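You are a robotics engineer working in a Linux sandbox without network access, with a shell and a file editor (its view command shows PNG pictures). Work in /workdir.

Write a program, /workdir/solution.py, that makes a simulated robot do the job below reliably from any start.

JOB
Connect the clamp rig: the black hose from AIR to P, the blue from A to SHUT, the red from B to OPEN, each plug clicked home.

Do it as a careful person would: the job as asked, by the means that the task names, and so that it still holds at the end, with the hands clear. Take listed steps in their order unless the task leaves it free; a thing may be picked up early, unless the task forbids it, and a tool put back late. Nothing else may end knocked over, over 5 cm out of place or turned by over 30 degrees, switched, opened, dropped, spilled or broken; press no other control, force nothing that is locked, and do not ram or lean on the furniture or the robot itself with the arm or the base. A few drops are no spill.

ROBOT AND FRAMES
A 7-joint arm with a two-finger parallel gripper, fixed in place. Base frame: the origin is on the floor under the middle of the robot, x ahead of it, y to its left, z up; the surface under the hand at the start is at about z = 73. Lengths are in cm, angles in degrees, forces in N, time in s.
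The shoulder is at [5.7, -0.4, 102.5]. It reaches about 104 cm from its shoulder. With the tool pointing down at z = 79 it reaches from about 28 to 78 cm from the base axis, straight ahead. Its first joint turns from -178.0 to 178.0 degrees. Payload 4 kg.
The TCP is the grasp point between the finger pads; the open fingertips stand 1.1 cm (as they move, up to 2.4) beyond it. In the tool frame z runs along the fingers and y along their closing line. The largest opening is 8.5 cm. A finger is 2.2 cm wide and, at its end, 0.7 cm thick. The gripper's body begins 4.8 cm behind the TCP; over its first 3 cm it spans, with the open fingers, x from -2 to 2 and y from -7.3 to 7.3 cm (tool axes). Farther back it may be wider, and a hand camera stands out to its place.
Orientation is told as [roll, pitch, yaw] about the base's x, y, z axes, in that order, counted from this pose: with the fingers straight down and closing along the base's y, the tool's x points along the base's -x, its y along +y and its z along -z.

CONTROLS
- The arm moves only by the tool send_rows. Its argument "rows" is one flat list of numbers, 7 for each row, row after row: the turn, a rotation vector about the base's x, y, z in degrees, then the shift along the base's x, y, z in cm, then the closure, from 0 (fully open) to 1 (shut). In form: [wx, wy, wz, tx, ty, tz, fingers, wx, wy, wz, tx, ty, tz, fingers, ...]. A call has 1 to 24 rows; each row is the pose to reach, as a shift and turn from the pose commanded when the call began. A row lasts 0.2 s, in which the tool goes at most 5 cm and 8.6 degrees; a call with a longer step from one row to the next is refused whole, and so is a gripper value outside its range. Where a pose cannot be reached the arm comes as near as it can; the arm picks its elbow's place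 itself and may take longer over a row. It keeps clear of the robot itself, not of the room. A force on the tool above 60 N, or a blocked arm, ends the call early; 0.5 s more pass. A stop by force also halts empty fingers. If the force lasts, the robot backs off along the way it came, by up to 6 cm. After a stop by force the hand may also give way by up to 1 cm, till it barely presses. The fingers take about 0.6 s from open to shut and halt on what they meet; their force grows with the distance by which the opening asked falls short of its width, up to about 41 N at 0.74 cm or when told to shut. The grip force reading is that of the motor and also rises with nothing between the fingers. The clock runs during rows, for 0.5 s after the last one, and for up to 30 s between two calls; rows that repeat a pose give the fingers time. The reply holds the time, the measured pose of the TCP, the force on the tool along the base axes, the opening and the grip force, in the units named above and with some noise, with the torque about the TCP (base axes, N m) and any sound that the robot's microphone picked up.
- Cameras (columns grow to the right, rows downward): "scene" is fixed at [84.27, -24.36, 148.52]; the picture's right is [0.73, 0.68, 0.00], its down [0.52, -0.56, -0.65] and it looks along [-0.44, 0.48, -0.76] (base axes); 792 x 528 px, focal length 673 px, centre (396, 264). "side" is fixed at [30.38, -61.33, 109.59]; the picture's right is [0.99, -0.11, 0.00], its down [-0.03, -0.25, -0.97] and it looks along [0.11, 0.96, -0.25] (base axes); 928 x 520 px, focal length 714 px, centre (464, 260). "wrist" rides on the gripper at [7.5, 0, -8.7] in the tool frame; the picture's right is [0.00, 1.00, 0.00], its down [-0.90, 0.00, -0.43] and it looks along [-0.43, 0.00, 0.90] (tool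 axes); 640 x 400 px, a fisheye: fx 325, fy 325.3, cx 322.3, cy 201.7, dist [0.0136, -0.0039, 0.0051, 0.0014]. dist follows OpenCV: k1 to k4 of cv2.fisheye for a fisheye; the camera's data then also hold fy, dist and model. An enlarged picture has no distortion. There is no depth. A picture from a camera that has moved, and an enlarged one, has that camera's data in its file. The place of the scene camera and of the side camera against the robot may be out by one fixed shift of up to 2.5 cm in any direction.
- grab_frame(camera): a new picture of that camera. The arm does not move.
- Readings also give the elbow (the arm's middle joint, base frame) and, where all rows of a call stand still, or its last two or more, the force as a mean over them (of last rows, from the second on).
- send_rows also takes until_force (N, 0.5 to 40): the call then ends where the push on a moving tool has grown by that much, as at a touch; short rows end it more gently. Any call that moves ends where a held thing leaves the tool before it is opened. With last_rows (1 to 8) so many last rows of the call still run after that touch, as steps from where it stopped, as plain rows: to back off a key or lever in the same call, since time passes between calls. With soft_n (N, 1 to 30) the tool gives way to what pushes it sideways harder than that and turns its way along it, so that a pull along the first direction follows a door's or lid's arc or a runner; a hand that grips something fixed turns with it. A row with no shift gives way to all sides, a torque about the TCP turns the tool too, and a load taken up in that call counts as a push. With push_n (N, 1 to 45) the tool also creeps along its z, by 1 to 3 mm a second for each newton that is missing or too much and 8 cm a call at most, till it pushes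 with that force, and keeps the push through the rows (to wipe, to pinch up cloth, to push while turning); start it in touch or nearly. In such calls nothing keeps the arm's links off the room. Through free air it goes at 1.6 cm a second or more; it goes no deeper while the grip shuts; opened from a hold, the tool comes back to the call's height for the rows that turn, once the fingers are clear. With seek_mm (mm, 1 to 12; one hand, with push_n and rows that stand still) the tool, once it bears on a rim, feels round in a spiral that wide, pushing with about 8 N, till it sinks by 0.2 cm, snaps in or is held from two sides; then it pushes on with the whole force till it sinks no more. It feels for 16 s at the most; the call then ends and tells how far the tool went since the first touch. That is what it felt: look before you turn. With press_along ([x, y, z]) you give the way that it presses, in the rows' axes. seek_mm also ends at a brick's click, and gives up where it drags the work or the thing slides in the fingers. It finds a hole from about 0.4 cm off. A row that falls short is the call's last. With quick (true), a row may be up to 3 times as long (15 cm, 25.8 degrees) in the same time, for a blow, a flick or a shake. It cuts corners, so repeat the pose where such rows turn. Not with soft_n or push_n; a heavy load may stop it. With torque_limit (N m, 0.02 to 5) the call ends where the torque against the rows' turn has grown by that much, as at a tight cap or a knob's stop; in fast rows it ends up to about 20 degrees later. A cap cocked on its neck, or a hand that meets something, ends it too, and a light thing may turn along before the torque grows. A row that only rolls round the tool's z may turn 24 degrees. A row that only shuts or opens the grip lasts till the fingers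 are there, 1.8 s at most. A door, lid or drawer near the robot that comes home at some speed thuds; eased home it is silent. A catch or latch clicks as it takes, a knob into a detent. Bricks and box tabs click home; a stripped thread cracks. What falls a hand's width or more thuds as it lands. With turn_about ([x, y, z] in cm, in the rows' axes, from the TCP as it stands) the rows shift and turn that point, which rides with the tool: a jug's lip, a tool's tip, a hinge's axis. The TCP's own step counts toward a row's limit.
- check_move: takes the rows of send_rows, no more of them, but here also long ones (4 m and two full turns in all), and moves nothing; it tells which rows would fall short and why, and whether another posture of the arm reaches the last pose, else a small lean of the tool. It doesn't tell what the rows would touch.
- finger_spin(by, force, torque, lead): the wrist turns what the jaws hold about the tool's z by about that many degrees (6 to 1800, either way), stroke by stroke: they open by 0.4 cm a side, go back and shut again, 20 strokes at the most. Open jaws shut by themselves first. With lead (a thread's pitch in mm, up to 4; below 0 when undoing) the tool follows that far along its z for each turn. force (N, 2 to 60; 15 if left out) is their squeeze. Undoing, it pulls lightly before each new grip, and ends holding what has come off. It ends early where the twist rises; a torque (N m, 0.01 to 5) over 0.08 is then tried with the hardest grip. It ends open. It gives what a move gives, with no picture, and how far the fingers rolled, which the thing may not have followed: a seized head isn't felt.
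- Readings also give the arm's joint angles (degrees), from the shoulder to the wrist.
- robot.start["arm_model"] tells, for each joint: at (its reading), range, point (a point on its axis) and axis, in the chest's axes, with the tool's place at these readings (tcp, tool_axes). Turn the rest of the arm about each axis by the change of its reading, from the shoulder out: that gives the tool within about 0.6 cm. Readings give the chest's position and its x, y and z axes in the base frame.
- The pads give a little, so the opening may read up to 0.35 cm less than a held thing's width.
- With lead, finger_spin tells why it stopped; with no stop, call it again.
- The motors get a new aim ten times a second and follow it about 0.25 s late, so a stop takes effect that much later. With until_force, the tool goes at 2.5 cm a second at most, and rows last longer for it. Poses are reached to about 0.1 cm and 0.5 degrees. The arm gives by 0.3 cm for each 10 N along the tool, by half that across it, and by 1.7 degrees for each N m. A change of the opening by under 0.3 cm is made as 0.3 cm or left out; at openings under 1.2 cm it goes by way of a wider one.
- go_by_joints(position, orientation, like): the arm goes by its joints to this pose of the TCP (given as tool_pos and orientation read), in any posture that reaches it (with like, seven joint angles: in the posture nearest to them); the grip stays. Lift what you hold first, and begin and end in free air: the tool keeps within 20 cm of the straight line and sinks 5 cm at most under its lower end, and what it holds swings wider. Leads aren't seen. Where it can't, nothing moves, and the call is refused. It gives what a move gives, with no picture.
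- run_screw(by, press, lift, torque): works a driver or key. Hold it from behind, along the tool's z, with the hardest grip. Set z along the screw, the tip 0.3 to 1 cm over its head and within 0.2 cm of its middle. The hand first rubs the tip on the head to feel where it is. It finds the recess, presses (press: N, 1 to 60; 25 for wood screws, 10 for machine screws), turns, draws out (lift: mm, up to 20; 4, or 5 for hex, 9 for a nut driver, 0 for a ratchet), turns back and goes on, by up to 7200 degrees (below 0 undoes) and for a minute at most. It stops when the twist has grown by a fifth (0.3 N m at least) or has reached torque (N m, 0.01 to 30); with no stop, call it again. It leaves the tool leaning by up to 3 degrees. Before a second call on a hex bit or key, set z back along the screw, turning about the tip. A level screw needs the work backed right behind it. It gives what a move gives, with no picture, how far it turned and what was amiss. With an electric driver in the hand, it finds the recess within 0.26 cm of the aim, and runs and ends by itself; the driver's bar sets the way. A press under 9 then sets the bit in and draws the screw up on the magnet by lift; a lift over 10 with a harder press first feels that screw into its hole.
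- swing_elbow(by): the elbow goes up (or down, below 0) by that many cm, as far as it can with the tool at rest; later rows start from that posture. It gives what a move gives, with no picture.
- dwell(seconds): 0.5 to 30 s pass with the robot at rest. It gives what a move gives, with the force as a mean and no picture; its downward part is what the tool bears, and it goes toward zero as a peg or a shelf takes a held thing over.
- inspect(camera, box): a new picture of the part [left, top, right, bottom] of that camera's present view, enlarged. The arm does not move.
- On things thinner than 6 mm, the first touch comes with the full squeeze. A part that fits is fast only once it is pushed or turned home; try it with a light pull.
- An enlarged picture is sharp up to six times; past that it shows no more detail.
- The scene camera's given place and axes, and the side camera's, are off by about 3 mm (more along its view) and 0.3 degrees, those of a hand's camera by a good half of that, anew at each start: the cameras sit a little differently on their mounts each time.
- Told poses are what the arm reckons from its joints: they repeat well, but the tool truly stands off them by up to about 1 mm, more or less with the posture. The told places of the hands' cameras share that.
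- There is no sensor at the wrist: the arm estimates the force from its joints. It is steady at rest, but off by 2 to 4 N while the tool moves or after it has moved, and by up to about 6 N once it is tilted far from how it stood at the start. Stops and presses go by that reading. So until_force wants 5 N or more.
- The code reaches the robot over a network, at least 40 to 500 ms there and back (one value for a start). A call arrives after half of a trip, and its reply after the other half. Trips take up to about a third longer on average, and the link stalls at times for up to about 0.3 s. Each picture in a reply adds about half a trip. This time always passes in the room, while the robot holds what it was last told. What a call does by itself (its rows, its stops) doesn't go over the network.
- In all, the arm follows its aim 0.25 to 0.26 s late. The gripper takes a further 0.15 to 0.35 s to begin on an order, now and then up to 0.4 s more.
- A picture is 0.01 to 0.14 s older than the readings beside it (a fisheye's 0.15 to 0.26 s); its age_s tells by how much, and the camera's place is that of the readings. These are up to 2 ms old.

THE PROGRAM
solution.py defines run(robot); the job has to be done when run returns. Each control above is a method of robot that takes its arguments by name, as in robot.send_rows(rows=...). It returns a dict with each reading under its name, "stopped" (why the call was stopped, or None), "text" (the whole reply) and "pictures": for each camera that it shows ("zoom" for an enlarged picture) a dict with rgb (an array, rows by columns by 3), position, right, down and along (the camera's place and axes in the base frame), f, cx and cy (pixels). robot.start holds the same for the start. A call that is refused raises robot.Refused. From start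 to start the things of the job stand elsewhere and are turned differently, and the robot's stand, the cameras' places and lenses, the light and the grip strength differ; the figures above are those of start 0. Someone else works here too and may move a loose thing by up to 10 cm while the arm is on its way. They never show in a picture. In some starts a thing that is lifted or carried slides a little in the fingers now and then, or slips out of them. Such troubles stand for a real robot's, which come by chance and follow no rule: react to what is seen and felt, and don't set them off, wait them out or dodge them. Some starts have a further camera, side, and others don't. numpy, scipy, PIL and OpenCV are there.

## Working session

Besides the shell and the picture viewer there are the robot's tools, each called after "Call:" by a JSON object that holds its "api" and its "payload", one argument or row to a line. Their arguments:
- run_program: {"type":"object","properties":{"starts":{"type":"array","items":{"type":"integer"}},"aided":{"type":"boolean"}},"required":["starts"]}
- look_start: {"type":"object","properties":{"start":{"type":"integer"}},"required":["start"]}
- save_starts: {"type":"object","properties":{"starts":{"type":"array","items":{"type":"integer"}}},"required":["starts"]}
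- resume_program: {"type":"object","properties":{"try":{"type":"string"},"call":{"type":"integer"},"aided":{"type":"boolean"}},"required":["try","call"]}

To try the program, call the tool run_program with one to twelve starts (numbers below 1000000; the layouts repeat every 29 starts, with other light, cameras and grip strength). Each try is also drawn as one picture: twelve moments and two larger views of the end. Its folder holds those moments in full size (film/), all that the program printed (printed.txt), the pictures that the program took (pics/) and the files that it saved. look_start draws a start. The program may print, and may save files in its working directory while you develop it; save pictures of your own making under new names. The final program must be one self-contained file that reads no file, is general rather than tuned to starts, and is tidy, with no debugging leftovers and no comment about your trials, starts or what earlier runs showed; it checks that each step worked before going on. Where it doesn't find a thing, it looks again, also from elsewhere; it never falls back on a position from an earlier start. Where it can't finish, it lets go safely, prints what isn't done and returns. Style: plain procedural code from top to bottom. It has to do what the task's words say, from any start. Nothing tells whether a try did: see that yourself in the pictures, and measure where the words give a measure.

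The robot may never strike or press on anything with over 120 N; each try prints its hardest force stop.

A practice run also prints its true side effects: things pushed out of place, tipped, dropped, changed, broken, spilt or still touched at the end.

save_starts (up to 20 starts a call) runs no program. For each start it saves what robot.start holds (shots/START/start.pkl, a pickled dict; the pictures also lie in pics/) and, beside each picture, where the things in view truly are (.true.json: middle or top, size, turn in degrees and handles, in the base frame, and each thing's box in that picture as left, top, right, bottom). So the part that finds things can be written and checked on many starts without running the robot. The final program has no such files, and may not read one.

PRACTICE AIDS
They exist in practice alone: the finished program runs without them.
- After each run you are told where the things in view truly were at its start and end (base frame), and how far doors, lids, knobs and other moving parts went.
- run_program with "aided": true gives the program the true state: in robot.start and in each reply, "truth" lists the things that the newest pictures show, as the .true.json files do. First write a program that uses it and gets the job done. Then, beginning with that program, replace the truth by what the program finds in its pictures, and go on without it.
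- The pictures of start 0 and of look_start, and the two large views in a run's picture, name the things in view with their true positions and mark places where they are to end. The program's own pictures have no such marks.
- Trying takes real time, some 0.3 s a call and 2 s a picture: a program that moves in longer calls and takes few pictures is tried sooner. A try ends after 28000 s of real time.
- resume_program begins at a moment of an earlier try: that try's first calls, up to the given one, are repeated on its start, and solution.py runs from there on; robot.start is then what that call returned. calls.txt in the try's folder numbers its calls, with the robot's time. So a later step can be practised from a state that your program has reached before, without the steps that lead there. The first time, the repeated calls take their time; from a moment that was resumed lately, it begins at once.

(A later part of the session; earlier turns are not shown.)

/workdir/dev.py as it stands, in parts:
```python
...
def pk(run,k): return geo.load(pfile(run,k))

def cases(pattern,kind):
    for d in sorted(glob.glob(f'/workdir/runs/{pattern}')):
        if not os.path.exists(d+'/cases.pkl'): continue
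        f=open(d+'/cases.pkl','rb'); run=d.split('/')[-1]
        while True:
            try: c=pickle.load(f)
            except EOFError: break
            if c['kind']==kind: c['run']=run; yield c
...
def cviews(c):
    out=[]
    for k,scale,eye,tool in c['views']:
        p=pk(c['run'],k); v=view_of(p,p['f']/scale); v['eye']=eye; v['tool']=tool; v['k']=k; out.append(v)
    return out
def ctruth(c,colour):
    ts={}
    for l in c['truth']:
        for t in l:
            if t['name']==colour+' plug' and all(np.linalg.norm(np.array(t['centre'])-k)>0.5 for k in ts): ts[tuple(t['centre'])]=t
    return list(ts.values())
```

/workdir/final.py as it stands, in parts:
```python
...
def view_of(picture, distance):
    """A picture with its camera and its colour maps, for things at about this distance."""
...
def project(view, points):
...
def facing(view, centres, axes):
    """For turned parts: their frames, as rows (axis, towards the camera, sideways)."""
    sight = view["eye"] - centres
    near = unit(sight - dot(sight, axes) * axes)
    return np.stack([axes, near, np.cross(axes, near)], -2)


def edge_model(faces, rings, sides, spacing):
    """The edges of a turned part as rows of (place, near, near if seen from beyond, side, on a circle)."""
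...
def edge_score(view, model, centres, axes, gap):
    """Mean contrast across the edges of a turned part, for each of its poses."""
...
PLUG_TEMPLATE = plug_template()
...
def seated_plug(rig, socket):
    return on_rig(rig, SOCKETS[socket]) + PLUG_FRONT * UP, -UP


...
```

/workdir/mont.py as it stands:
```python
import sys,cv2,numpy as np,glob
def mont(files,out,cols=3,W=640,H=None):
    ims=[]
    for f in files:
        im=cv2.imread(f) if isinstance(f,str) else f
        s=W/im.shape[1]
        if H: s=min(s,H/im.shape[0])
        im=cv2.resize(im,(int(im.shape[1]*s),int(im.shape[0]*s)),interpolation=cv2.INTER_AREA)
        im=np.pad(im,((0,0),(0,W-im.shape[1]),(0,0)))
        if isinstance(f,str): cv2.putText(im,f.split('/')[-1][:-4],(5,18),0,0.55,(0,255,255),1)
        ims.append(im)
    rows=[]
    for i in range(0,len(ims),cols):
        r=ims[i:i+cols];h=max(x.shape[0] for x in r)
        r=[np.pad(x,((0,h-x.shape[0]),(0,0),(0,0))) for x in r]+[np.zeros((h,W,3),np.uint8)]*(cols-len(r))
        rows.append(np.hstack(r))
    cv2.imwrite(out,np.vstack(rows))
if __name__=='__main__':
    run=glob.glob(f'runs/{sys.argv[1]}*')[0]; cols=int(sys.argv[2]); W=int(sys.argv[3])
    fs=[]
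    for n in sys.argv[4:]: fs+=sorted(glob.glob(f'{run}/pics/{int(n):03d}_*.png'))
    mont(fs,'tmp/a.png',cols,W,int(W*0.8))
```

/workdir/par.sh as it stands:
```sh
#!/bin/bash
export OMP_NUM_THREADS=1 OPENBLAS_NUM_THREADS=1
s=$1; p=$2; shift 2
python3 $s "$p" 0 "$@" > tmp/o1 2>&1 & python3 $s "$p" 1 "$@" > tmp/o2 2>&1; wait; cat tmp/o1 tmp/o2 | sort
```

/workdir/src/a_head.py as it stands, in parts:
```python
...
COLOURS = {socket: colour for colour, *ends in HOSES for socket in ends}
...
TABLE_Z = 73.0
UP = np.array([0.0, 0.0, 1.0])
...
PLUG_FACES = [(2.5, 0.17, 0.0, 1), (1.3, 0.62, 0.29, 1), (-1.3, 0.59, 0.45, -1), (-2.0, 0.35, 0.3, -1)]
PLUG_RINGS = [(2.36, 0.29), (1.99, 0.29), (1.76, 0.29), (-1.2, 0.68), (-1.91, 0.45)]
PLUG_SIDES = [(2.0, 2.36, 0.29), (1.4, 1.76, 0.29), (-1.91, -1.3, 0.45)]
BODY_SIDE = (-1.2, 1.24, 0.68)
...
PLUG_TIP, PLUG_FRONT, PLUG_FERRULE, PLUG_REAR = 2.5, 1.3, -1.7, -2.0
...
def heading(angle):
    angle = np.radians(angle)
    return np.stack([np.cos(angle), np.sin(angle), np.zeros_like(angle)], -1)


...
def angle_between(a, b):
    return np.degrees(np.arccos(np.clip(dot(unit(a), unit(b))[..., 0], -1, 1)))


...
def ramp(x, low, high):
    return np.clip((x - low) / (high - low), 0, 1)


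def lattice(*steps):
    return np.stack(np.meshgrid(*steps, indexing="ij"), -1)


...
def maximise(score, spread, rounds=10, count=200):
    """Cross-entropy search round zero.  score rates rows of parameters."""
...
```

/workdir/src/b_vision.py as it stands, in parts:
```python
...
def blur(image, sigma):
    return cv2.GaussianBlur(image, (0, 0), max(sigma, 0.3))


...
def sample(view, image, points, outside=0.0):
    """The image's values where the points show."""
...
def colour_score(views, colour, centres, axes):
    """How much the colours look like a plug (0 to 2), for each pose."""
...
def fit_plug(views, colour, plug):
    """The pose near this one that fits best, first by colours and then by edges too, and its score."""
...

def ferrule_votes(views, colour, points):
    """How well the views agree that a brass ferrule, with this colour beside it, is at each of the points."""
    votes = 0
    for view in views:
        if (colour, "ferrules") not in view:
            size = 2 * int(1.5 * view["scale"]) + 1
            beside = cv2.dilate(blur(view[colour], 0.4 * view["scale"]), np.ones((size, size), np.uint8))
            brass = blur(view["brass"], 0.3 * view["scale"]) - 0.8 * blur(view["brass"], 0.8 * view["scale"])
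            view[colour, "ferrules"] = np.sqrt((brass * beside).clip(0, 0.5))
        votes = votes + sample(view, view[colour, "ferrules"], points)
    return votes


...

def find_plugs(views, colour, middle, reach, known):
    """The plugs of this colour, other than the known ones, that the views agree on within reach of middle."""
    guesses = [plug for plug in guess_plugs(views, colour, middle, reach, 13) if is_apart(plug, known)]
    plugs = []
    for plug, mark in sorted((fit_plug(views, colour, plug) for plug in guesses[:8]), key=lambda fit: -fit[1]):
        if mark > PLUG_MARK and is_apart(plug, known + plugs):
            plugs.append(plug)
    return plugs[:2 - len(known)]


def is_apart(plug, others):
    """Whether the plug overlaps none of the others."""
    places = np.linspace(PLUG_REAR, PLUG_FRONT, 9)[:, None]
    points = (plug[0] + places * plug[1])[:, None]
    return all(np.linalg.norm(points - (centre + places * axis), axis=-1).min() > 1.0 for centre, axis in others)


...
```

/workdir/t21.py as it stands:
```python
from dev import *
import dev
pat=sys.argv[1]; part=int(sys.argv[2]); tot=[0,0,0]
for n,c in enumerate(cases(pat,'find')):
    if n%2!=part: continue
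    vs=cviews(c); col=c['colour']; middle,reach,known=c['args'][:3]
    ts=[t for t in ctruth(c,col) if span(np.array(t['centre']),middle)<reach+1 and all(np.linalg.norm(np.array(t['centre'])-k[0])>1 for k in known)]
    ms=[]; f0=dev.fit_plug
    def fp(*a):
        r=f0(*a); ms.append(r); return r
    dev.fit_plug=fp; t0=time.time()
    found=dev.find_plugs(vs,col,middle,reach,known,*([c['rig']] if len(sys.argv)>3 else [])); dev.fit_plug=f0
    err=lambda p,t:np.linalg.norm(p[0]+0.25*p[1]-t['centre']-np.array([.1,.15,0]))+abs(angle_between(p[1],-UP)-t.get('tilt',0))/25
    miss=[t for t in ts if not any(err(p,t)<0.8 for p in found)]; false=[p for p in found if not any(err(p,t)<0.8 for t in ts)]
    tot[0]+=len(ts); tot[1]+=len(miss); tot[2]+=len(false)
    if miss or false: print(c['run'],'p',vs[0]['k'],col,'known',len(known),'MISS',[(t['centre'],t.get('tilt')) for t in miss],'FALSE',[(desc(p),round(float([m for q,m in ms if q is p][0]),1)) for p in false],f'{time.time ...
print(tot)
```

```bash
cd /workdir; python3 - <<'E'
import re
s=open('src/b_vision.py').read()
a=s.index('def ferrule_votes'); b=s.index('def find_plugs')
new='''def part_votes(views, colour, points):
    """How well the views agree that a plug's body, and that a brass ferrule, is at each of the points."""
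    votes = 0
    for view in views:
        if (colour, "parts") not in view:
            scale = view["scale"]
            body = blur(view[colour], 0.3 * scale) - 0.3 * blur(view[colour], 1.2 * scale)
            ferrule = blur(view["brass"], 0.25 * scale) - 0.8 * blur(view["brass"], 0.8 * scale)
            view[colour, "parts"] = np.dstack([ramp(body, 0.3, 0.7), np.sqrt(ramp(ferrule, 0, 0.2))])
        votes = votes + sample(view, view[colour, "parts"], points)
    return np.moveaxis(votes, -1, 0)


def guess_plugs(views, colour, middle, reach, height):
    """Rough plugs within reach of middle and up to this height over the table, the likeliest first."""
    steps = np.arange(-reach, reach + 0.1, 0.4)
    grid = lattice(middle[0] + steps, middle[1] + steps, TABLE_Z + np.arange(0.6, height, 0.4))
    bodies, ferrules = part_votes(views, colour, grid)
    best = np.argsort(-(bodies * ndimage.maximum_filter(ferrules, 11)).ravel())[:3000]
    centres, order = grid.reshape(-1, 3)[best], np.arange(200)
    slope = 0.45 - 1.45 * (order + 0.5) / len(order)
    axes = heading(137.5 * order) * np.sqrt(1 - slope ** 2)[:, None] + slope[:, None] * UP
    votes = bodies.ravel()[best, None] + part_votes(views, colour, centres[:, None] + PLUG_FERRULE * axes)[1]
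    which, way = np.unravel_index(np.argsort(-votes.ravel())[:10000], votes.shape)
    centres, axes, guesses = centres[which], axes[way], []
    marks = colour_score(views, colour, centres, axes)
    for _ in range(40):
        centre, axis = centres[marks.argmax()], axes[marks.argmax()]
        guesses.append((centre, axis))
        marks[(np.linalg.norm(centres - centre, axis=1) < 1.0) & (axes @ axis > 0.7)] = -9
    return guesses


'''
open('src/b_vision.py','w').write(s[:a]+new+s[b:])
E
./par.sh t21.py "015_*"
cat > t24.py <<'E'
from dev import *
import dev
pat=sys.argv[1]; part=int(sys.argv[2])
for n,c in enumerate(cases(pat,'find')):
    if n%2!=part: continue
    vs=cviews(c); col=c['colour']; middle,reach,known=c['args'][:3]
    ts=ctruth(c,col)
    err=lambda p,t:np.linalg.norm(p[0]+0.25*p[1]-t['centre']-np.array([.1,.15,0]))+abs(angle_between(p[1],-UP)-t.get('tilt',0))/25
    gs=[p for p in guess_plugs(vs,col,middle,reach,13) if is_apart(p,known)][:8]
    fits=sorted([fit_plug(vs,col,g) for g in gs],key=lambda f:-f[1]); out=[]; kept=[]
    for p,m in fits:
        if is_apart(p,kept+known):
            kept.append(p); out.append(f"{'T' if any(err(p,t)<0.8 for t in ts) else 'f'} {m:.1f}/{colour_score(vs,col,*p):.2f}")
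    print(c['run'],'p%03d'%vs[0]['k'],col,len(known),' | '.join(out[:4]))
E
./par.sh t24.py "015_*"
```

```text
015_start1 p 50 blue known 1 MISS [([66.0, 13.7, 76.4], 13)] FALSE [] 0.9s
015_start17 p 40 blue known 0 MISS [([38.7, -2.5, 80.2], 1)] FALSE [] 0.9s
[37, 1, 0]
[45, 1, 0]
015_start1 p008 black 0 T 4.2/1.41 | T 4.1/1.50
015_start1 p018 black 1 T 4.4/1.51 | f 2.7/0.78
015_start1 p034 blue 0 T 5.4/1.98 | T 5.3/1.91
015_start1 p044 blue 1 T 4.2/1.14 | f 2.8/0.72 | f 2.6/0.70 | f 2.5/0.93
015_start1 p050 blue 1 f 2.8/0.81 | f 2.7/0.89 | f 2.6/0.84 | f 2.4/0.76
015_start1 p053 blue 1 f 0.8/0.46 | f 0.7/0.39 | f 0.5/0.35
015_start1 p056 blue 1 f 0.7/0.36 | f 0.7/0.34 | f 0.6/0.34 | f 0.6/0.39
015_start1 p062 blue 1 T 4.2/1.24 | f 2.8/0.80 | f 2.7/0.80 | f 2.6/0.83
015_start1 p069 blue 1 f 2.7/0.80 | f 2.7/0.75 | f 2.6/0.92 | f 2.6/0.88
015_start1 p075 blue 1 T 5.2/1.82
015_start1 p082 blue 1 T 5.0/1.64 | f 2.7/0.93 | f 2.7/0.66 | f 2.5/0.84
015_start1 p095 red 0 T 5.1/1.98 | T 5.1/1.93
015_start1 p105 red 1 T 4.8/1.86 | f 3.0/0.79 | f 2.6/0.80
015_start17 p008 black 0 T 3.8/1.45 | T 3.7/1.37
015_start17 p018 black 1 T 3.7/1.26 | f 2.6/0.86 | f 2.4/0.75
015_start17 p024 black 1 f 0.8/0.28 | f 0.8/0.29 | f 0.7/0.28
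015_start17 p037 blue 0 T 3.7/1.15 | f 2.6/0.77 | f 2.6/0.79
015_start17 p040 blue 0 T 3.8/1.39 | f 2.6/0.56 | f 1.9/0.74
015_start17 p050 blue 0 T 4.7/1.95
015_start17 p060 blue 0 T 4.1/1.57
015_start17 p070 blue 0 T 4.5/1.84
015_start17 p080 blue 0 T 4.6/1.78 | f 1.9/0.65
015_start2 p008 black 0 T 4.2/1.54 | T 3.9/1.47
015_start2 p018 black 0 T 4.2/1.54 | T 3.9/1.48
015_start2 p031 black 1 T 4.5/1.60 | f 2.6/0.87
015_start2 p044 blue 0 T 5.2/1.98 | T 5.2/1.94 | f 2.6/1.13
015_start2 p054 blue 1 T 4.2/1.47 | f 2.6/0.83 | f 2.1/0.69
015_start2 p067 red 0 T 5.0/1.97 | T 4.9/1.97
015_start2 p077 red 1 T 4.8/1.89 | f 2.0/0.85
015_start22 p008 black 0 T 4.0/1.53 | T 3.6/1.31
015_start22 p018 black 0 T 4.0/1.52 | T 3.7/1.17
015_start22 p028 black 1 T 4.4/1.66 | f 2.5/0.83
015_start22 p041 blue 0 T 5.0/1.99 | T 5.0/1.97
015_start22 p051 blue 1 T 4.1/1.51 | f 2.5/0.84
015_start22 p064 red 0 T 4.6/1.97 | T 4.6/1.99
015_start22 p074 red 0 T 4.8/1.97 | T 4.7/1.99
015_start22 p084 red 0 T 4.7/1.97 | T 4.7/1.99
015_start22 p094 red 1 T 3.7/1.34 | f 2.3/0.91
015_start22 p100 red 1 T 3.4/1.09 | f 2.4/0.83 | f 2.3/0.76 | f 2.1/0.74
015_start22 p103 red 1 T 4.7/1.68 | f 2.4/0.86
015_start22 p106 red 1 f 0.7/0.39 | f 0.7/0.34 | f 0.7/0.37
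015_start22 p112 red 1 T 3.9/1.36 | f 2.4/0.77
015_start22 p118 red 1 T 4.7/1.66 | f 2.4/0.81
015_start22 p121 red 1 T 3.4/1.02 | f 2.2/0.74 | f 2.1/0.79 | f 1.8/0.65
015_start22 p124 red 1 f 0.8/0.47 | f 0.7/0.48 | f 0.7/0.42
015_start22 p130 red 1 T 3.7/1.39 | f 2.3/0.89
015_start22 p136 red 1 T 3.4/1.02 | f 2.4/0.71 | f 2.4/0.80 | f 2.1/0.72
015_start22 p143 red 1 T 3.4/1.22 | f 2.2/0.78
015_start22 p150 red 1 T 3.6/1.31 | f 2.4/0.80 | f 2.1/0.72
015_start28 p008 black 0 T 4.3/1.47 | T 4.3/1.52
015_start28 p018 black 0 T 4.3/1.39 | T 4.1/1.33
015_start28 p028 black 0 T 4.2/1.52 | T 4.2/1.38
015_start28 p038 black 1 T 4.6/1.44 | f 2.8/0.81
015_start28 p044 black 1 T 5.1/1.58 | f 2.5/0.86
015_start28 p051 black 1 T 4.2/1.43 | f 2.7/0.83
015_start28 p064 blue 0 T 5.3/1.98 | T 5.2/1.91
015_start28 p074 blue 1 T 4.6/1.56 | f 2.5/0.88
015_start28 p087 red 0 T 5.1/1.94 | T 5.0/1.89
015_start28 p097 red 1 T 4.9/1.85 | f 2.6/0.92
015_start6 p008 black 0 T 3.8/1.41 | T 3.8/1.52
015_start6 p018 black 1 T 4.0/1.39 | f 2.6/0.64
015_start6 p031 blue 0 T 4.7/1.96 | T 4.6/1.98 | f 2.3/1.10
015_start6 p041 blue 1 T 3.4/1.30 | f 2.5/0.78 | f 2.4/0.80 | f 2.2/0.87
015_start6 p054 red 0 T 4.7/1.95 | T 4.6/1.97
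015_start6 p064 red 1 T 3.7/1.64 | f 2.6/0.61 | f 2.2/0.90
```

```bash
cd /workdir; cat > t25.py <<'E'
from dev import *
import dev
SE=edge_model([f for f in PLUG_FACES if f[0]<1.4],[r for r in PLUG_RINGS if r[0]<1.4],[PLUG_SIDES[2],BODY_SIDE],0.15)
pat=sys.argv[1]; part=int(sys.argv[2]); last=None; line=''; n=-1
def body(views,colour,plug):
    return np.array([sample(v,v[colour],plug[0]+PLUG_TEMPLATE[:12,:3]@facing(v,*plug)).mean() for v in views])
for c in cases(pat,'seated'):
    key=(c['run'],c['views'][0][0])
    if key!=last:
        if line: print(line)
        n+=1; line=''; last=key
        if n%2==part: vs=cviews(c); line=f"{key[0][4:]} p{key[1]:03d}"
    if n%2!=part: continue
    col=COLOURS[c['socket']]; e=seated_plug(c['rig'],c['socket'])
    def score(x):
        cs=e[0]+x; ax=e[1]+0*cs
        return colour_score(vs,col,cs,ax)+6*np.mean([edge_score(v,SE,cs,ax,0.04) for v in vs],0)
    tries=lattice(np.arange(-.3,.31,.1),np.arange(-.3,.31,.1),np.arange(-.4,1.3,.1)).reshape(-1,3); s=tries[score(tries).argmax()]
    x,m=maximise(lambda x:score(s+x),[.05,.05,.08],6,100); x=x+s
    ts=ctruth(c,col); t=min(ts,key=lambda t:np.linalg.norm(t['centre']-e[0])) if ts else None
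    tz=t['centre'][2]-(e[0][2]-.2) if t else 0
    line+=f" | {c['socket']} {m:.1f} b{body(vs,col,(e[0]+x,e[1])).mean():.2f} z{x[2]:+.2f} r{np.hypot(*x[:2]):.2f}"+(f" TRUE{tz:+.1f}" if abs(tz)>.15 else '')
print(line)
E
./par.sh t25.py "01[45]_*" | cut -c1-260
```

```text
start1 p015 | AIR 4.9 b0.70 z+0.01 r0.03
start1 p028 | P 4.3 b0.86 z+0.17 r0.01 | AIR 4.9 b0.67 z+0.06 r0.09
start1 p041 | P 4.4 b0.85 z+0.09 r0.09 | AIR 4.9 b0.72 z+0.16 r0.09 | A 4.1 b0.70 z-0.03 r0.17
start1 p059 | P 4.4 b0.92 z+0.28 r0.09 | AIR 4.8 b0.74 z+0.16 r0.05 | A 4.0 b0.69 z+0.02 r0.18
start1 p066 | P 4.3 b0.76 z+0.26 r0.08 | AIR 4.9 b0.73 z+0.14 r0.07 | A 3.7 b0.76 z-0.03 r0.04
start1 p079 | P 4.1 b0.83 z+0.25 r0.09 | AIR 4.9 b0.72 z+0.13 r0.05 | A 3.4 b0.77 z-0.01 r0.13
start1 p089 | SHUT 4.7 b0.86 z+0.11 r0.10 | P 4.2 b0.86 z+0.22 r0.07 | AIR 4.5 b0.71 z-0.04 r0.05 | A 4.9 b0.92 z+0.01 r0.08
start1 p102 | AIR 4.5 b0.70 z-0.03 r0.06 | P 4.2 b0.72 z-0.06 r0.08 | SHUT 4.9 b0.79 z+0.02 r0.05 | A 4.9 b0.94 z+0.01 r0.07 | B 4.4 b0.80 z+0.11 r0.02
start1 p112 | AIR 4.8 b0.67 z+0.03 r0.09 | P 4.5 b0.79 z+0.14 r0.09 | OPEN 4.8 b0.83 z+0.01 r0.01 | SHUT 4.8 b0.77 z+0.02 r0.05 | A 4.6 b0.74 z+0.07 r0.06 | B 4.0 b0.74 z+0.04 r0.14
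start17 p015 | AIR 4.4 b0.75 z+0.07 r0.07
start17 p031 | AIR 3.6 b0.63 z+0.05 r0.09 | P 3.1 b0.10 z+0.12 r0.07 TRUE-3.8
start17 p044 | AIR 4.4 b0.72 z+0.03 r0.11 | P 3.0 b0.20 z+0.21 r0.12 TRUE-3.7
start17 p054 | AIR 4.3 b0.73 z+0.03 r0.11 | P 3.1 b0.19 z+0.18 r0.12 TRUE-3.7
start17 p064 | AIR 4.4 b0.71 z+0.01 r0.11 | P 3.1 b0.16 z+0.20 r0.08 TRUE-3.7
start17 p074 | AIR 3.7 b0.63 z+0.16 r0.12 | P 2.8 b0.32 z+0.23 r0.08 TRUE-4.0
start17 p084 | AIR 3.9 b0.66 z+0.17 r0.13 | P 2.8 b0.22 z+0.20 r0.15 TRUE-4.0
start2 p028 | AIR 4.8 b0.70 z+0.03 r0.15
start2 p038 | AIR 4.9 b0.71 z+0.07 r0.14 | P 4.1 b0.70 z-0.00 r0.13
start2 p051 | AIR 4.9 b0.68 z+0.06 r0.15 | P 4.2 b0.71 z+0.00 r0.14 | A 5.1 b0.91 z+0.05 r0.08
start2 p061 | AIR 4.7 b0.68 z-0.00 r0.11 | SHUT 4.9 b0.87 z-0.03 r0.02 | P 4.0 b0.74 z-0.02 r0.13 | A 4.3 b0.88 z+0.02 r0.10
start2 p074 | AIR 4.8 b0.70 z+0.03 r0.14 | A 4.3 b0.90 z+0.07 r0.11 | P 4.1 b0.72 z+0.02 r0.13 | B 4.2 b0.86 z+0.07 r0.03 | SHUT 4.9 b0.88 z+0.01 r0.03
start2 p084 | AIR 4.8 b0.71 z+0.01 r0.13 | A 3.8 b0.87 z+0.01 r0.08 | OPEN 4.9 b0.90 z-0.04 r0.08 | P 3.5 b0.81 z-0.01 r0.12 | B 4.3 b0.85 z-0.01 r0.08 | SHUT 4.8 b0.89 z-0.03 r0.03
start22 p025 | AIR 4.7 b0.66 z+0.00 r0.13
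start22 p035 | AIR 4.8 b0.67 z-0.00 r0.11 | P 4.5 b0.73 z-0.02 r0.15
start22 p048 | AIR 4.7 b0.65 z+0.03 r0.13 | A 4.5 b0.96 z+0.05 r0.07 | P 4.5 b0.73 z+0.01 r0.14
start22 p058 | AIR 4.3 b0.60 z+0.23 r0.13 | SHUT 4.4 b0.89 z+0.06 r0.08 | A 4.5 b0.88 z+0.01 r0.09 | P 4.5 b0.74 z-0.01 r0.12
start22 p068 | AIR 4.3 b0.58 z+0.26 r0.11 | SHUT 4.5 b0.88 z+0.06 r0.07 | A 4.5 b0.89 z+0.02 r0.09 | P 4.5 b0.77 z-0.01 r0.11
start22 p078 | AIR 4.5 b0.51 z+0.02 r0.12 | SHUT 4.6 b0.88 z+0.05 r0.07 | A 4.6 b0.89 z+0.04 r0.10 | P 4.6 b0.74 z-0.00 r0.13
start22 p091 | AIR 4.3 b0.49 z+0.04 r0.11 | SHUT 4.4 b0.87 z+0.06 r0.04 | B 3.4 b0.70 z+0.07 r0.04 | A 4.5 b0.89 z+0.06 r0.12 | P 4.5 b0.77 z+0.03 r0.12
start22 p109 | AIR 4.3 b0.57 z+0.17 r0.12 | SHUT 4.4 b0.87 z+0.05 r0.07 | B 3.4 b0.69 z+0.06 r0.03 | A 4.5 b0.89 z+0.03 r0.11 | P 4.5 b0.77 z+0.01 r0.12
start22 p127 | AIR 4.4 b0.54 z+0.14 r0.11 | SHUT 4.4 b0.91 z+0.12 r0.03 | B 3.4 b0.71 z+0.04 r0.05 | A 4.5 b0.87 z+0.05 r0.11 | P 4.5 b0.76 z+0.02 r0.11
start22 p140 | AIR 4.3 b0.47 z+0.01 r0.11 | SHUT 4.4 b0.88 z+0.04 r0.05 | B 3.4 b0.72 z+0.09 r0.09 | A 4.4 b0.87 z+0.02 r0.11 | P 4.4 b0.77 z+0.02 r0.12
start22 p147 | AIR 4.3 b0.48 z+0.05 r0.12 | SHUT 4.4 b0.86 z+0.06 r0.04 | B 3.1 b0.71 z+0.12 r0.09 | A 4.2 b0.89 z+0.05 r0.12 | P 4.4 b0.81 z+0.06 r0.11
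start22 p153 | AIR 4.4 b0.50 z+0.03 r0.13 | SHUT 4.4 b0.90 z+0.07 r0.04 | B 3.2 b0.72 z+0.06 r0.08 | A 4.3 b0.87 z+0.03 r0.12 | P 4.5 b0.79 z+0.01 r0.12
start28 p035 | AIR 5.0 b0.75 z-0.02 r0.04
start28 p048 | AIR 5.0 b0.78 z-0.00 r0.04
start28 p058 | AIR 4.9 b0.76 z-0.02 r0.05 | P 4.8 b0.72 z-0.03 r0.14
start28 p071 | AIR 5.0 b0.77 z-0.02 r0.06 | A 5.2 b0.87 z-0.03 r0.04 | P 4.9 b0.72 z-0.02 r0.13
start28 p081 | AIR 4.8 b0.75 z-0.02 r0.07 | SHUT 5.1 b0.83 z-0.00 r0.04 | A 4.9 b0.88 z-0.02 r0.04 | P 4.3 b0.73 z-0.02 r0.10
start28 p094 | AIR 5.0 b0.76 z-0.03 r0.09 | SHUT 5.2 b0.86 z-0.01 r0.04 | P 4.3 b0.71 z-0.05 r0.07 | B 4.9 b0.94 z-0.01 r0.02 | A 4.9 b0.87 z-0.02 r0.02
start28 p104 | AIR 3.8 b0.50 z+0.00 r0.09 | SHUT 5.1 b0.84 z-0.02 r0.04 | OPEN 5.3 b0.84 z-0.02 r0.04 | P 4.3 b0.72 z-0.03 r0.06 | B 4.2 b0.94 z-0.02 r0.02 | A 4.5 b0.70 z-0.02 r0.03
start6 p015 | AIR 4.5 b0.68 z-0.01 r0.07
start6 p025 | AIR 4.5 b0.67 z+0.00 r0.09 | P 3.8 b0.73 z+0.06 r0.11
start6 p038 | AIR 4.4 b0.72 z+0.17 r0.08 | A 3.6 b0.71 z+0.04 r0.04 | P 3.7 b0.73 z+0.04 r0.11
start6 p048 | P 2.5 b0.62 z+0.30 r0.12 | AIR 3.8 b0.64 z+0.01 r0.12 | SHUT 4.3 b0.66 z+0.03 r0.02 | A 3.9 b0.70 z+0.09 r0.11
start6 p061 | AIR 3.7 b0.64 z-0.03 r0.10 | A 3.8 b0.69 z+0.05 r0.10 | P 2.5 b0.61 z+0.19 r0.11 | B 3.1 b0.62 z+0.20 r0.10 | SHUT 4.2 b0.75 z+0.17 r0.05
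start6 p071 | AIR 3.7 b0.67 z+0.14 r0.14 | OPEN 4.2 b0.93 z+0.33 r0.06 | A 3.2 b0.54 z+0.12 r0.13 | P 2.7 b0.58 z+0.07 r0.10 | B 2.8 b0.63 z+0.17 r0.14 | SHUT 4.3 b0.70 z+0.11 r0.05
```

```bash
cd /workdir; grep -nE "HEARD|STOP|connect|check_rig|push" runs/014_start1/log.txt | cut -c1-230; ls runs/014_start1; grep -h HEARD runs/01[345]*/log.txt; grep -i "pop" runs/01[345]*/calls.txt | head; head -c 1500 runs/014_start1/calls.txt
```

```text
calls.txt
film
film.png
pics
printed.txt
solution.py
[147 p43 310s] HEARD thud
[148 p43 312s] HEARD thud, thud
[182 p53 389s] HEARD thud
[217 p63 470s] HEARD thud
[252 p73 554s] HEARD thud
[65 p21 122s] HEARD thud
1 0.1 s grab_frame
2 7.7 s go_by_joints
3 8.9 s send_rows
4 8.9 s inspect
5 11.0 s send_rows
6 11.1 s inspect
7 13.1 s send_rows
8 13.2 s inspect
9 14.6 s go_by_joints
10 15.8 s send_rows
11 15.8 s grab_frame
12 17.7 s send_rows
13 17.7 s grab_frame
14 19.5 s send_rows
15 19.6 s grab_frame
16 22.6 s go_by_joints
17 23.8 s send_rows
18 23.8 s inspect
19 25.7 s send_rows
20 25.7 s inspect
21 27.6 s send_rows
22 27.6 s inspect
23 35.3 s go_by_joints
24 35.4 s check_move
25 43.6 s go_by_joints
26 43.6 s check_move
27 45.4 s send_rows
28 48.9 s send_rows
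29 48.9 s inspect
30 51.8 s send_rows
31 54.0 s send_rows
32 55.8 s send_rows
33 57.3 s send_rows
34 60.7 s send_rows
35 68.7 s go_by_joints
36 71.0 s send_rows
37 73.6 s send_rows
38 73.7 s inspect
39 75.7 s send_rows
40 75.8 s inspect
41 78.0 s send_rows
42 78.1 s inspect
43 80.1 s send_rows
44 81.9 s send_rows
45 82.6 s send_rows
46 83.4 s send_rows
47 84.2 s send_rows
48 84.9 s send_rows
49 85.9 s send_rows
50 87.9 s send_rows
51 89.3 s send_rows
52 91.0 s send_rows
53 95.3 s go_by_joints
54 97.1 s send_rows
55 97.1 s inspect
56 99.2 s send_rows
57 99.2 s inspect
58 101.1 s send_rows
59 101.1 s inspect
60 102.3 s go_by_joints
61 103.5 s send_rows
62 103.6 s inspect
63 105.8 s send_rows
64 105.9 s inspect
65 108.1 s send_rows
66 108.2 s inspect
67 118.2 s go_by_joints
68 118.2 s check_move
69 120.0 s send_rows
70 122.9 s send_rows
71 123.0 s inspect
72 125.9 s send_rows
73 128.0 s send_rows
74 129.8 s send_rows
75 131.4 s send_grep: runs/014_start1/log.txt: No such file or directory
```

```bash
cd /workdir; grep -nE "HEARD|STOP|connect|check_rig|push|take" runs/014_start1/printed.txt | cut -c1-230; tail -30 runs/014_start1/printed.txt | cut -c1-250
```

```text
2:[8 p4 13s] check_rig (array([ 63.58,  17.99,  72.7 , 292.37]), 0.69)
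7:[33 p11 57s] take True cost 2.7 [-0.45  0.    1.96] a39.0 s0.0 side[ 0.2 -0.1  1. ] L-3 w149 spin-148 arc0 near [3.81] width 1.37 44.4 q[-22  88 -70 124 -18 -26 108] | true [43.8, 41.2, 73.9] y-8.0 t98
11:[49 p14 86s]   push True [2.1, 0.3, -1.8] [(0.48, 5.5), (0.71, 6.5), (0.8, 9.7), (0.86, 12.8), (1.33, 10.5), (1.33, 5.9)] [-1.9, 1.0, 5.9] q[ 11  57   8  71 -45  70 -54]
12:[52 p14 91s] == connect AIR True cpu 5
13:[59 p17 101s] check_rig (array([ 63.61,  17.98,  72.38, 292.19]), 0.68) AIR 4.7 z-0.01 xy0.11;
16:[75 p21 131s] take True cost 3.8 [-0.47  0.    1.93] a33.0 s0.0 side[-0.4 -0.9 -0.2] L-93 w32 spin26 arc29 near [4.54] width 1.4 43.1 q[ 59  41  34 137   8 -35 126] | true [56.5, 23.5, 76.4] y166.0 t16
20:[88 p24 149s]   push True [0.4, -0.9, -1.1] [(0.59, 5.0), (0.65, 8.5), (0.73, 12.1), (1.2, 10.9), (1.19, 4.9)] [-2.0, -0.9, 4.9] q[ 28  36  13 122  35 -13 144]
21:[91 p24 155s] == connect P True cpu 7
22:[98 p27 170s] check_rig (array([ 63.63,  18.01,  72.33, 292.19]), 0.65) AIR 4.7 z0.10 xy0.05; P 4.2 z0.00 xy0.09;
27:[123 p34 227s] take True cost 5.8 [-0.53  0.    2.16] a63.0 s0.0 side[-0.1  0.1  1. ] L-63 w357 spin-4 arc0 near [5.2] width 1.4 43.4 q[  59   64   18   53  -11  101 -170] | true [35.2, 36.0, 73.9] y150.0 t98
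31:[139 p37 267s]   push True [0.9, -2.0, -0.4] [(0.56, 3.5), (0.68, 8.2), (0.77, 11.5), (0.83, 14.6), (1.25, 12.2), (1.24, 7.5)] [1.5, -1.4, 7.5] q[-60  98 -80 121 129  27 150]
32:[142 p37 273s] == connect A True cpu 12
33:[149 p40 288s] check_rig (array([ 63.67,  18.03,  72.26, 292.28]), 0.64) A 4.6 z-0.06 xy0.07; AIR 4.9 z-0.05 xy0.06; P 4.0 z0.04 xy0.10;
37:[165 p44 318s] take True cost 4.7 [-0.45  0.    1.96] a39.0 s0.0 side[ 0.7 -0.7 -0. ] L-153 w303 spin247 arc245 near [5.41] width 1.37 43.7 q[-43  50 -47 122 -34   6 -61] | true [53.5, 15.1, 75.2] y105.0 t7
41:[180 p47 342s]   push True [-0.2, 0.4, 1.6] [(0.41, 7.2), (0.65, 8.2), (0.7, 10.9), (0.78, 14.1), (1.25, 12.3), (1.24, 8.3)] [-4.1, 0.7, 8.3] q[ 30  58 -20  75  68  66  59]
42:[183 p47 347s] == connect SHUT True cpu 15
43:[190 p50 359s] check_rig (array([ 63.69,  18.01,  72.32, 292.37]), 0.63) A 4.3 z0.03 xy0.07; AIR 4.7 z0.18 xy0.06; P 3.3 z0.40 xy0.19; SHUT 4.5 z0.12 xy0.05;
50:[217 p57 418s] take True cost 6.4 [-0.29  0.    1.94] a63.0 s0.0 side[-0.1  0.1  1. ] L-33 w359 spin19 arc0 near [5.16] width 1.4 43.8 q[  67   67   19   47  -13  104 -171] | true [29.8, 41.6, 73.9] y156.0 t98
54:[233 p60 442s]   push True [2.5, -1.2, -0.5] [(0.38, 6.4), (0.61, 7.5), (0.7, 11.4), (0.8, 14.1), (1.22, 12.0), (1.21, 7.3)] [0.9, -1.2, 7.3] q[ -8  62  22  87 -78  85 -30]
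55:[236 p60 449s] == connect B True cpu 21
56:[243 p63 460s] check_rig (array([ 63.69,  18.02,  72.24, 292.54]), 0.62) A 4.1 z-0.07 xy0.06; AIR 4.6 z0.13 xy0.03; B 4.5 z-0.10 xy0.04; P 3.2 z0.27 xy0.14; SHUT 4.4 z-0.02 xy0.08;
60:[259 p67 489s] take True cost 4.5 [-0.45  0.    1.96] a39.0 s0.0 side[ 1.  -0.2 -0. ] L177 w262 spin187 arc183 near [5.21] width 1.4 43.5 q[-35  54 -21  87 -26  58 -40] | true [55.8, 6.2, 75.2] y145.0 t9
64:[275 p70 513s]   push True [-1.3, 0.8, 2.0] [(0.38, 6.9), (0.61, 8.5), (0.66, 11.0), (0.74, 14.0), (0.83, 17.6), (1.24, 15.4), (1.24, 9.7)] [-3.8, 1.0, 9.7] q[ 26  68 -17  48  54  84  60]
65:[278 p70 518s] HEARD pop
66:[278 p70 518s] == connect OPEN True cpu 26
67:[285 p73 529s] check_rig (array([ 63.64,  18.01,  72.27, 292.98]), 0.62) A 3.5 z0.03 xy0.05; AIR 2.5 z0.24 xy0.61; B 4.1 z-0.04 xy0.00; OPEN 4.3 z0.07 xy0.07; P 3.7 z0.56 xy0.12; SHUT 4.6 z0.00 xy0.07;
[173 p47 334s]   held [-0.36 -0.08  1.73] a40.7 s1.1 m9.6 [66.89 23.51 82.9 ] y59 t0 | true [67.0, 23.5, 83.0] y-6.0 t0
[173 p47 334s]   socket [66.54 23.44 79.58] [-0.3  -0.09 -0.02] loc [-3.88  4.84  6.58] m0.59
[180 p47 342s]   push True [-0.2, 0.4, 1.6] [(0.41, 7.2), (0.65, 8.2), (0.7, 10.9), (0.78, 14.1), (1.25, 12.3), (1.24, 8.3)] [-4.1, 0.7, 8.3] q[ 30  58 -20  75  68  66  59]
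[183 p47 347s] == connect SHUT True cpu 15
[190 p50 359s] check_rig (array([ 63.69,  18.01,  72.32, 292.37]), 0.63) A 4.3 z0.03 xy0.07; AIR 4.7 z0.18 xy0.06; P 3.3 z0.40 xy0.19; SHUT 4.5 z0.12 xy0.05;
[197 p53 365s] wall (136, 31.8)
[204 p56 374s] find red [5.13, 2.99, 2.84, 2.46, 3.79, 3.22, 1.83] 
      [26.61 44.48 73.75] y144 t89 loc[-38.8 -23.7   0.7] | true [26.4, 44.2, 73.7] y144.0 t90 
      [30.   41.86 73.96] y151 t99 loc[-35.1 -21.6   0.9] | true [29.8, 41.6, 73.9] y156.0 t98
[205 p56 386s] JOINTS None [48.2, 26.9, -21.7, 61.7, 9.7, 92.9, 172.6] [ 60.  20.   0.  80.   0.  80. 175.]
[206 p56 386s] CHECK would fall short: row 1, 2, 3 (row 1: joint 7 at its end (1 is at the shoulder); short by 4.2 cm and 6.0 degrees; another posture of the arm reaches the last pose)
[217 p57 418s] take True cost 6.4 [-0.29  0.    1.94] a63.0 s0.0 side[-0.1  0.1  1. ] L-33 w359 spin19 arc0 near [5.16] width 1.4 43.8 q[  67   67   19   47  -13  104 -171] | true [29.8, 41.6, 73.9] y156.0 t98
[222 p58 429s]   held [-0.3  -0.08  2.05] a59.2 s-0.5 m9.1 [61.69  9.81 86.66] y-14 t4 | true [61.6, 9.9, 86.8] y138.0 t1
[226 p60 434s]   held [-0.31 -0.08  2.06] a59.4 s-0.2 m8.4 [61.65  9.62 82.33] y163 t0 | true [61.5, 9.7, 82.4] y137.0 t3
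[226 p60 434s]   socket [61.48  9.38 78.93] [-0.06 -0.24 -0.07] loc [ 7.15 -5.25  5.93] m0.52
[233 p60 442s]   push True [2.5, -1.2, -0.5] [(0.38, 6.4), (0.61, 7.5), (0.7, 11.4), (0.8, 14.1), (1.22, 12.0), (1.21, 7.3)] [0.9, -1.2, 7.3] q[ -8  62  22  87 -78  85 -30]
[236 p60 449s] == connect B True cpu 21
[243 p63 460s] check_rig (array([ 63.69,  18.02,  72.24, 292.54]), 0.62) A 4.1 z-0.07 xy0.06; AIR 4.6 z0.13 xy0.03; B 4.5 z-0.10 xy0.04; P 3.2 z0.27 xy0.14; SHUT 4.4 z-0.02 xy0.08;
[244 p63 462s] JOINTS None [39.3, 44.1, 21.2, 48.6, -14.5, 89.2, -13.8] [ 31.  20.   0.  80.   0.  80. -21.]
[250 p66 468s] find red [2.5, 2.81, 2.4, 2.29, 2.38, 2.14, 2.57] 
      [55.94  6.38 75.15] y-67 t10 loc[  7.8 -11.5   2.4] | true [55.8, 6.2, 75.2] y145.0 t9
[259 p67 489s] take True cost 4.5 [-0.45  0.    1.96] a39.0 s0.0 side[ 1.  -0.2 -0. ] L177 w262 spin187 arc183 near [5.21] width 1.4 43.5 q[-35  54 -21  87 -26  58 -40] | true [55.8, 6.2, 75.2] y145.0 t9
[263 p68 499s]   held [-0.4  -0.08  1.65] a39.3 s0.7 m9.9 [70.08 15.4  87.52] y-61 t1 | true [70.2, 15.3, 87.6] y-28.0 t0
[267 p70 504s]   held [-0.4  -0.08  1.65] a39.5 s0.7 m9.9 [70.23 15.19 82.93] y41 t0 | true [70.3, 15.1, 83.0] y-28.0 t0
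[267 p70 504s]   socket [69.99 15.21 79.58] [-0.26  0.   -0.02] loc [5.05 4.86 6.58] m0.70
[275 p70 513s]   push True [-1.3, 0.8, 2.0] [(0.38, 6.9), (0.61, 8.5), (0.66, 11.0), (0.74, 14.0), (0.83, 17.6), (1.24, 15.4), (1.24, 9.7)] [-3.8, 1.0, 9.7] q[ 26  68 -17  48  54  84  60]
[278 p70 518s] HEARD pop
[278 p70 518s] == connect OPEN True cpu 26
[285 p73 529s] check_rig (array([ 63.64,  18.01,  72.27, 292.98]), 0.62) A 3.5 z0.03 xy0.05; AIR 2.5 z0.24 xy0.61; B 4.1 z-0.04 xy0.00; OPEN 4.3 z0.07 xy0.07; P 3.7 z0.56 xy0.12; SHUT 4.6 z0.00 xy0.07;
All six plugs are clicked home.
```

```bash
cd /workdir; cat > t26.py <<'E'
from dev import *
rig=np.array([63.6,18.0,73,292.3]); ims=[]
for ks in ((38,39,40),(48,49,50),(71,72,73)):
    row=[]
    for k in ks:
        p=pk('014_start1',k); v=view_of(p,30); q=project(v,seated_plug(rig,'P')[0]-0.5*UP)
        im=cv2.getRectSubPix(cv2.cvtColor(p['rgb'],cv2.COLOR_RGB2BGR),(200,200),(float(q[0]),float(q[1]))); row.append(cv2.resize(im,(500,500),interpolation=cv2.INTER_CUBIC))
    print(p['rgb'].shape,p['f']); ims.append(np.hstack(row))
cv2.imwrite('tmp/a.png',np.vstack(ims))
E
python3 t26.py
```

```text
(640, 640, 3) 598.6
(640, 640, 3) 595.6
(640, 640, 3) 606.5
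```

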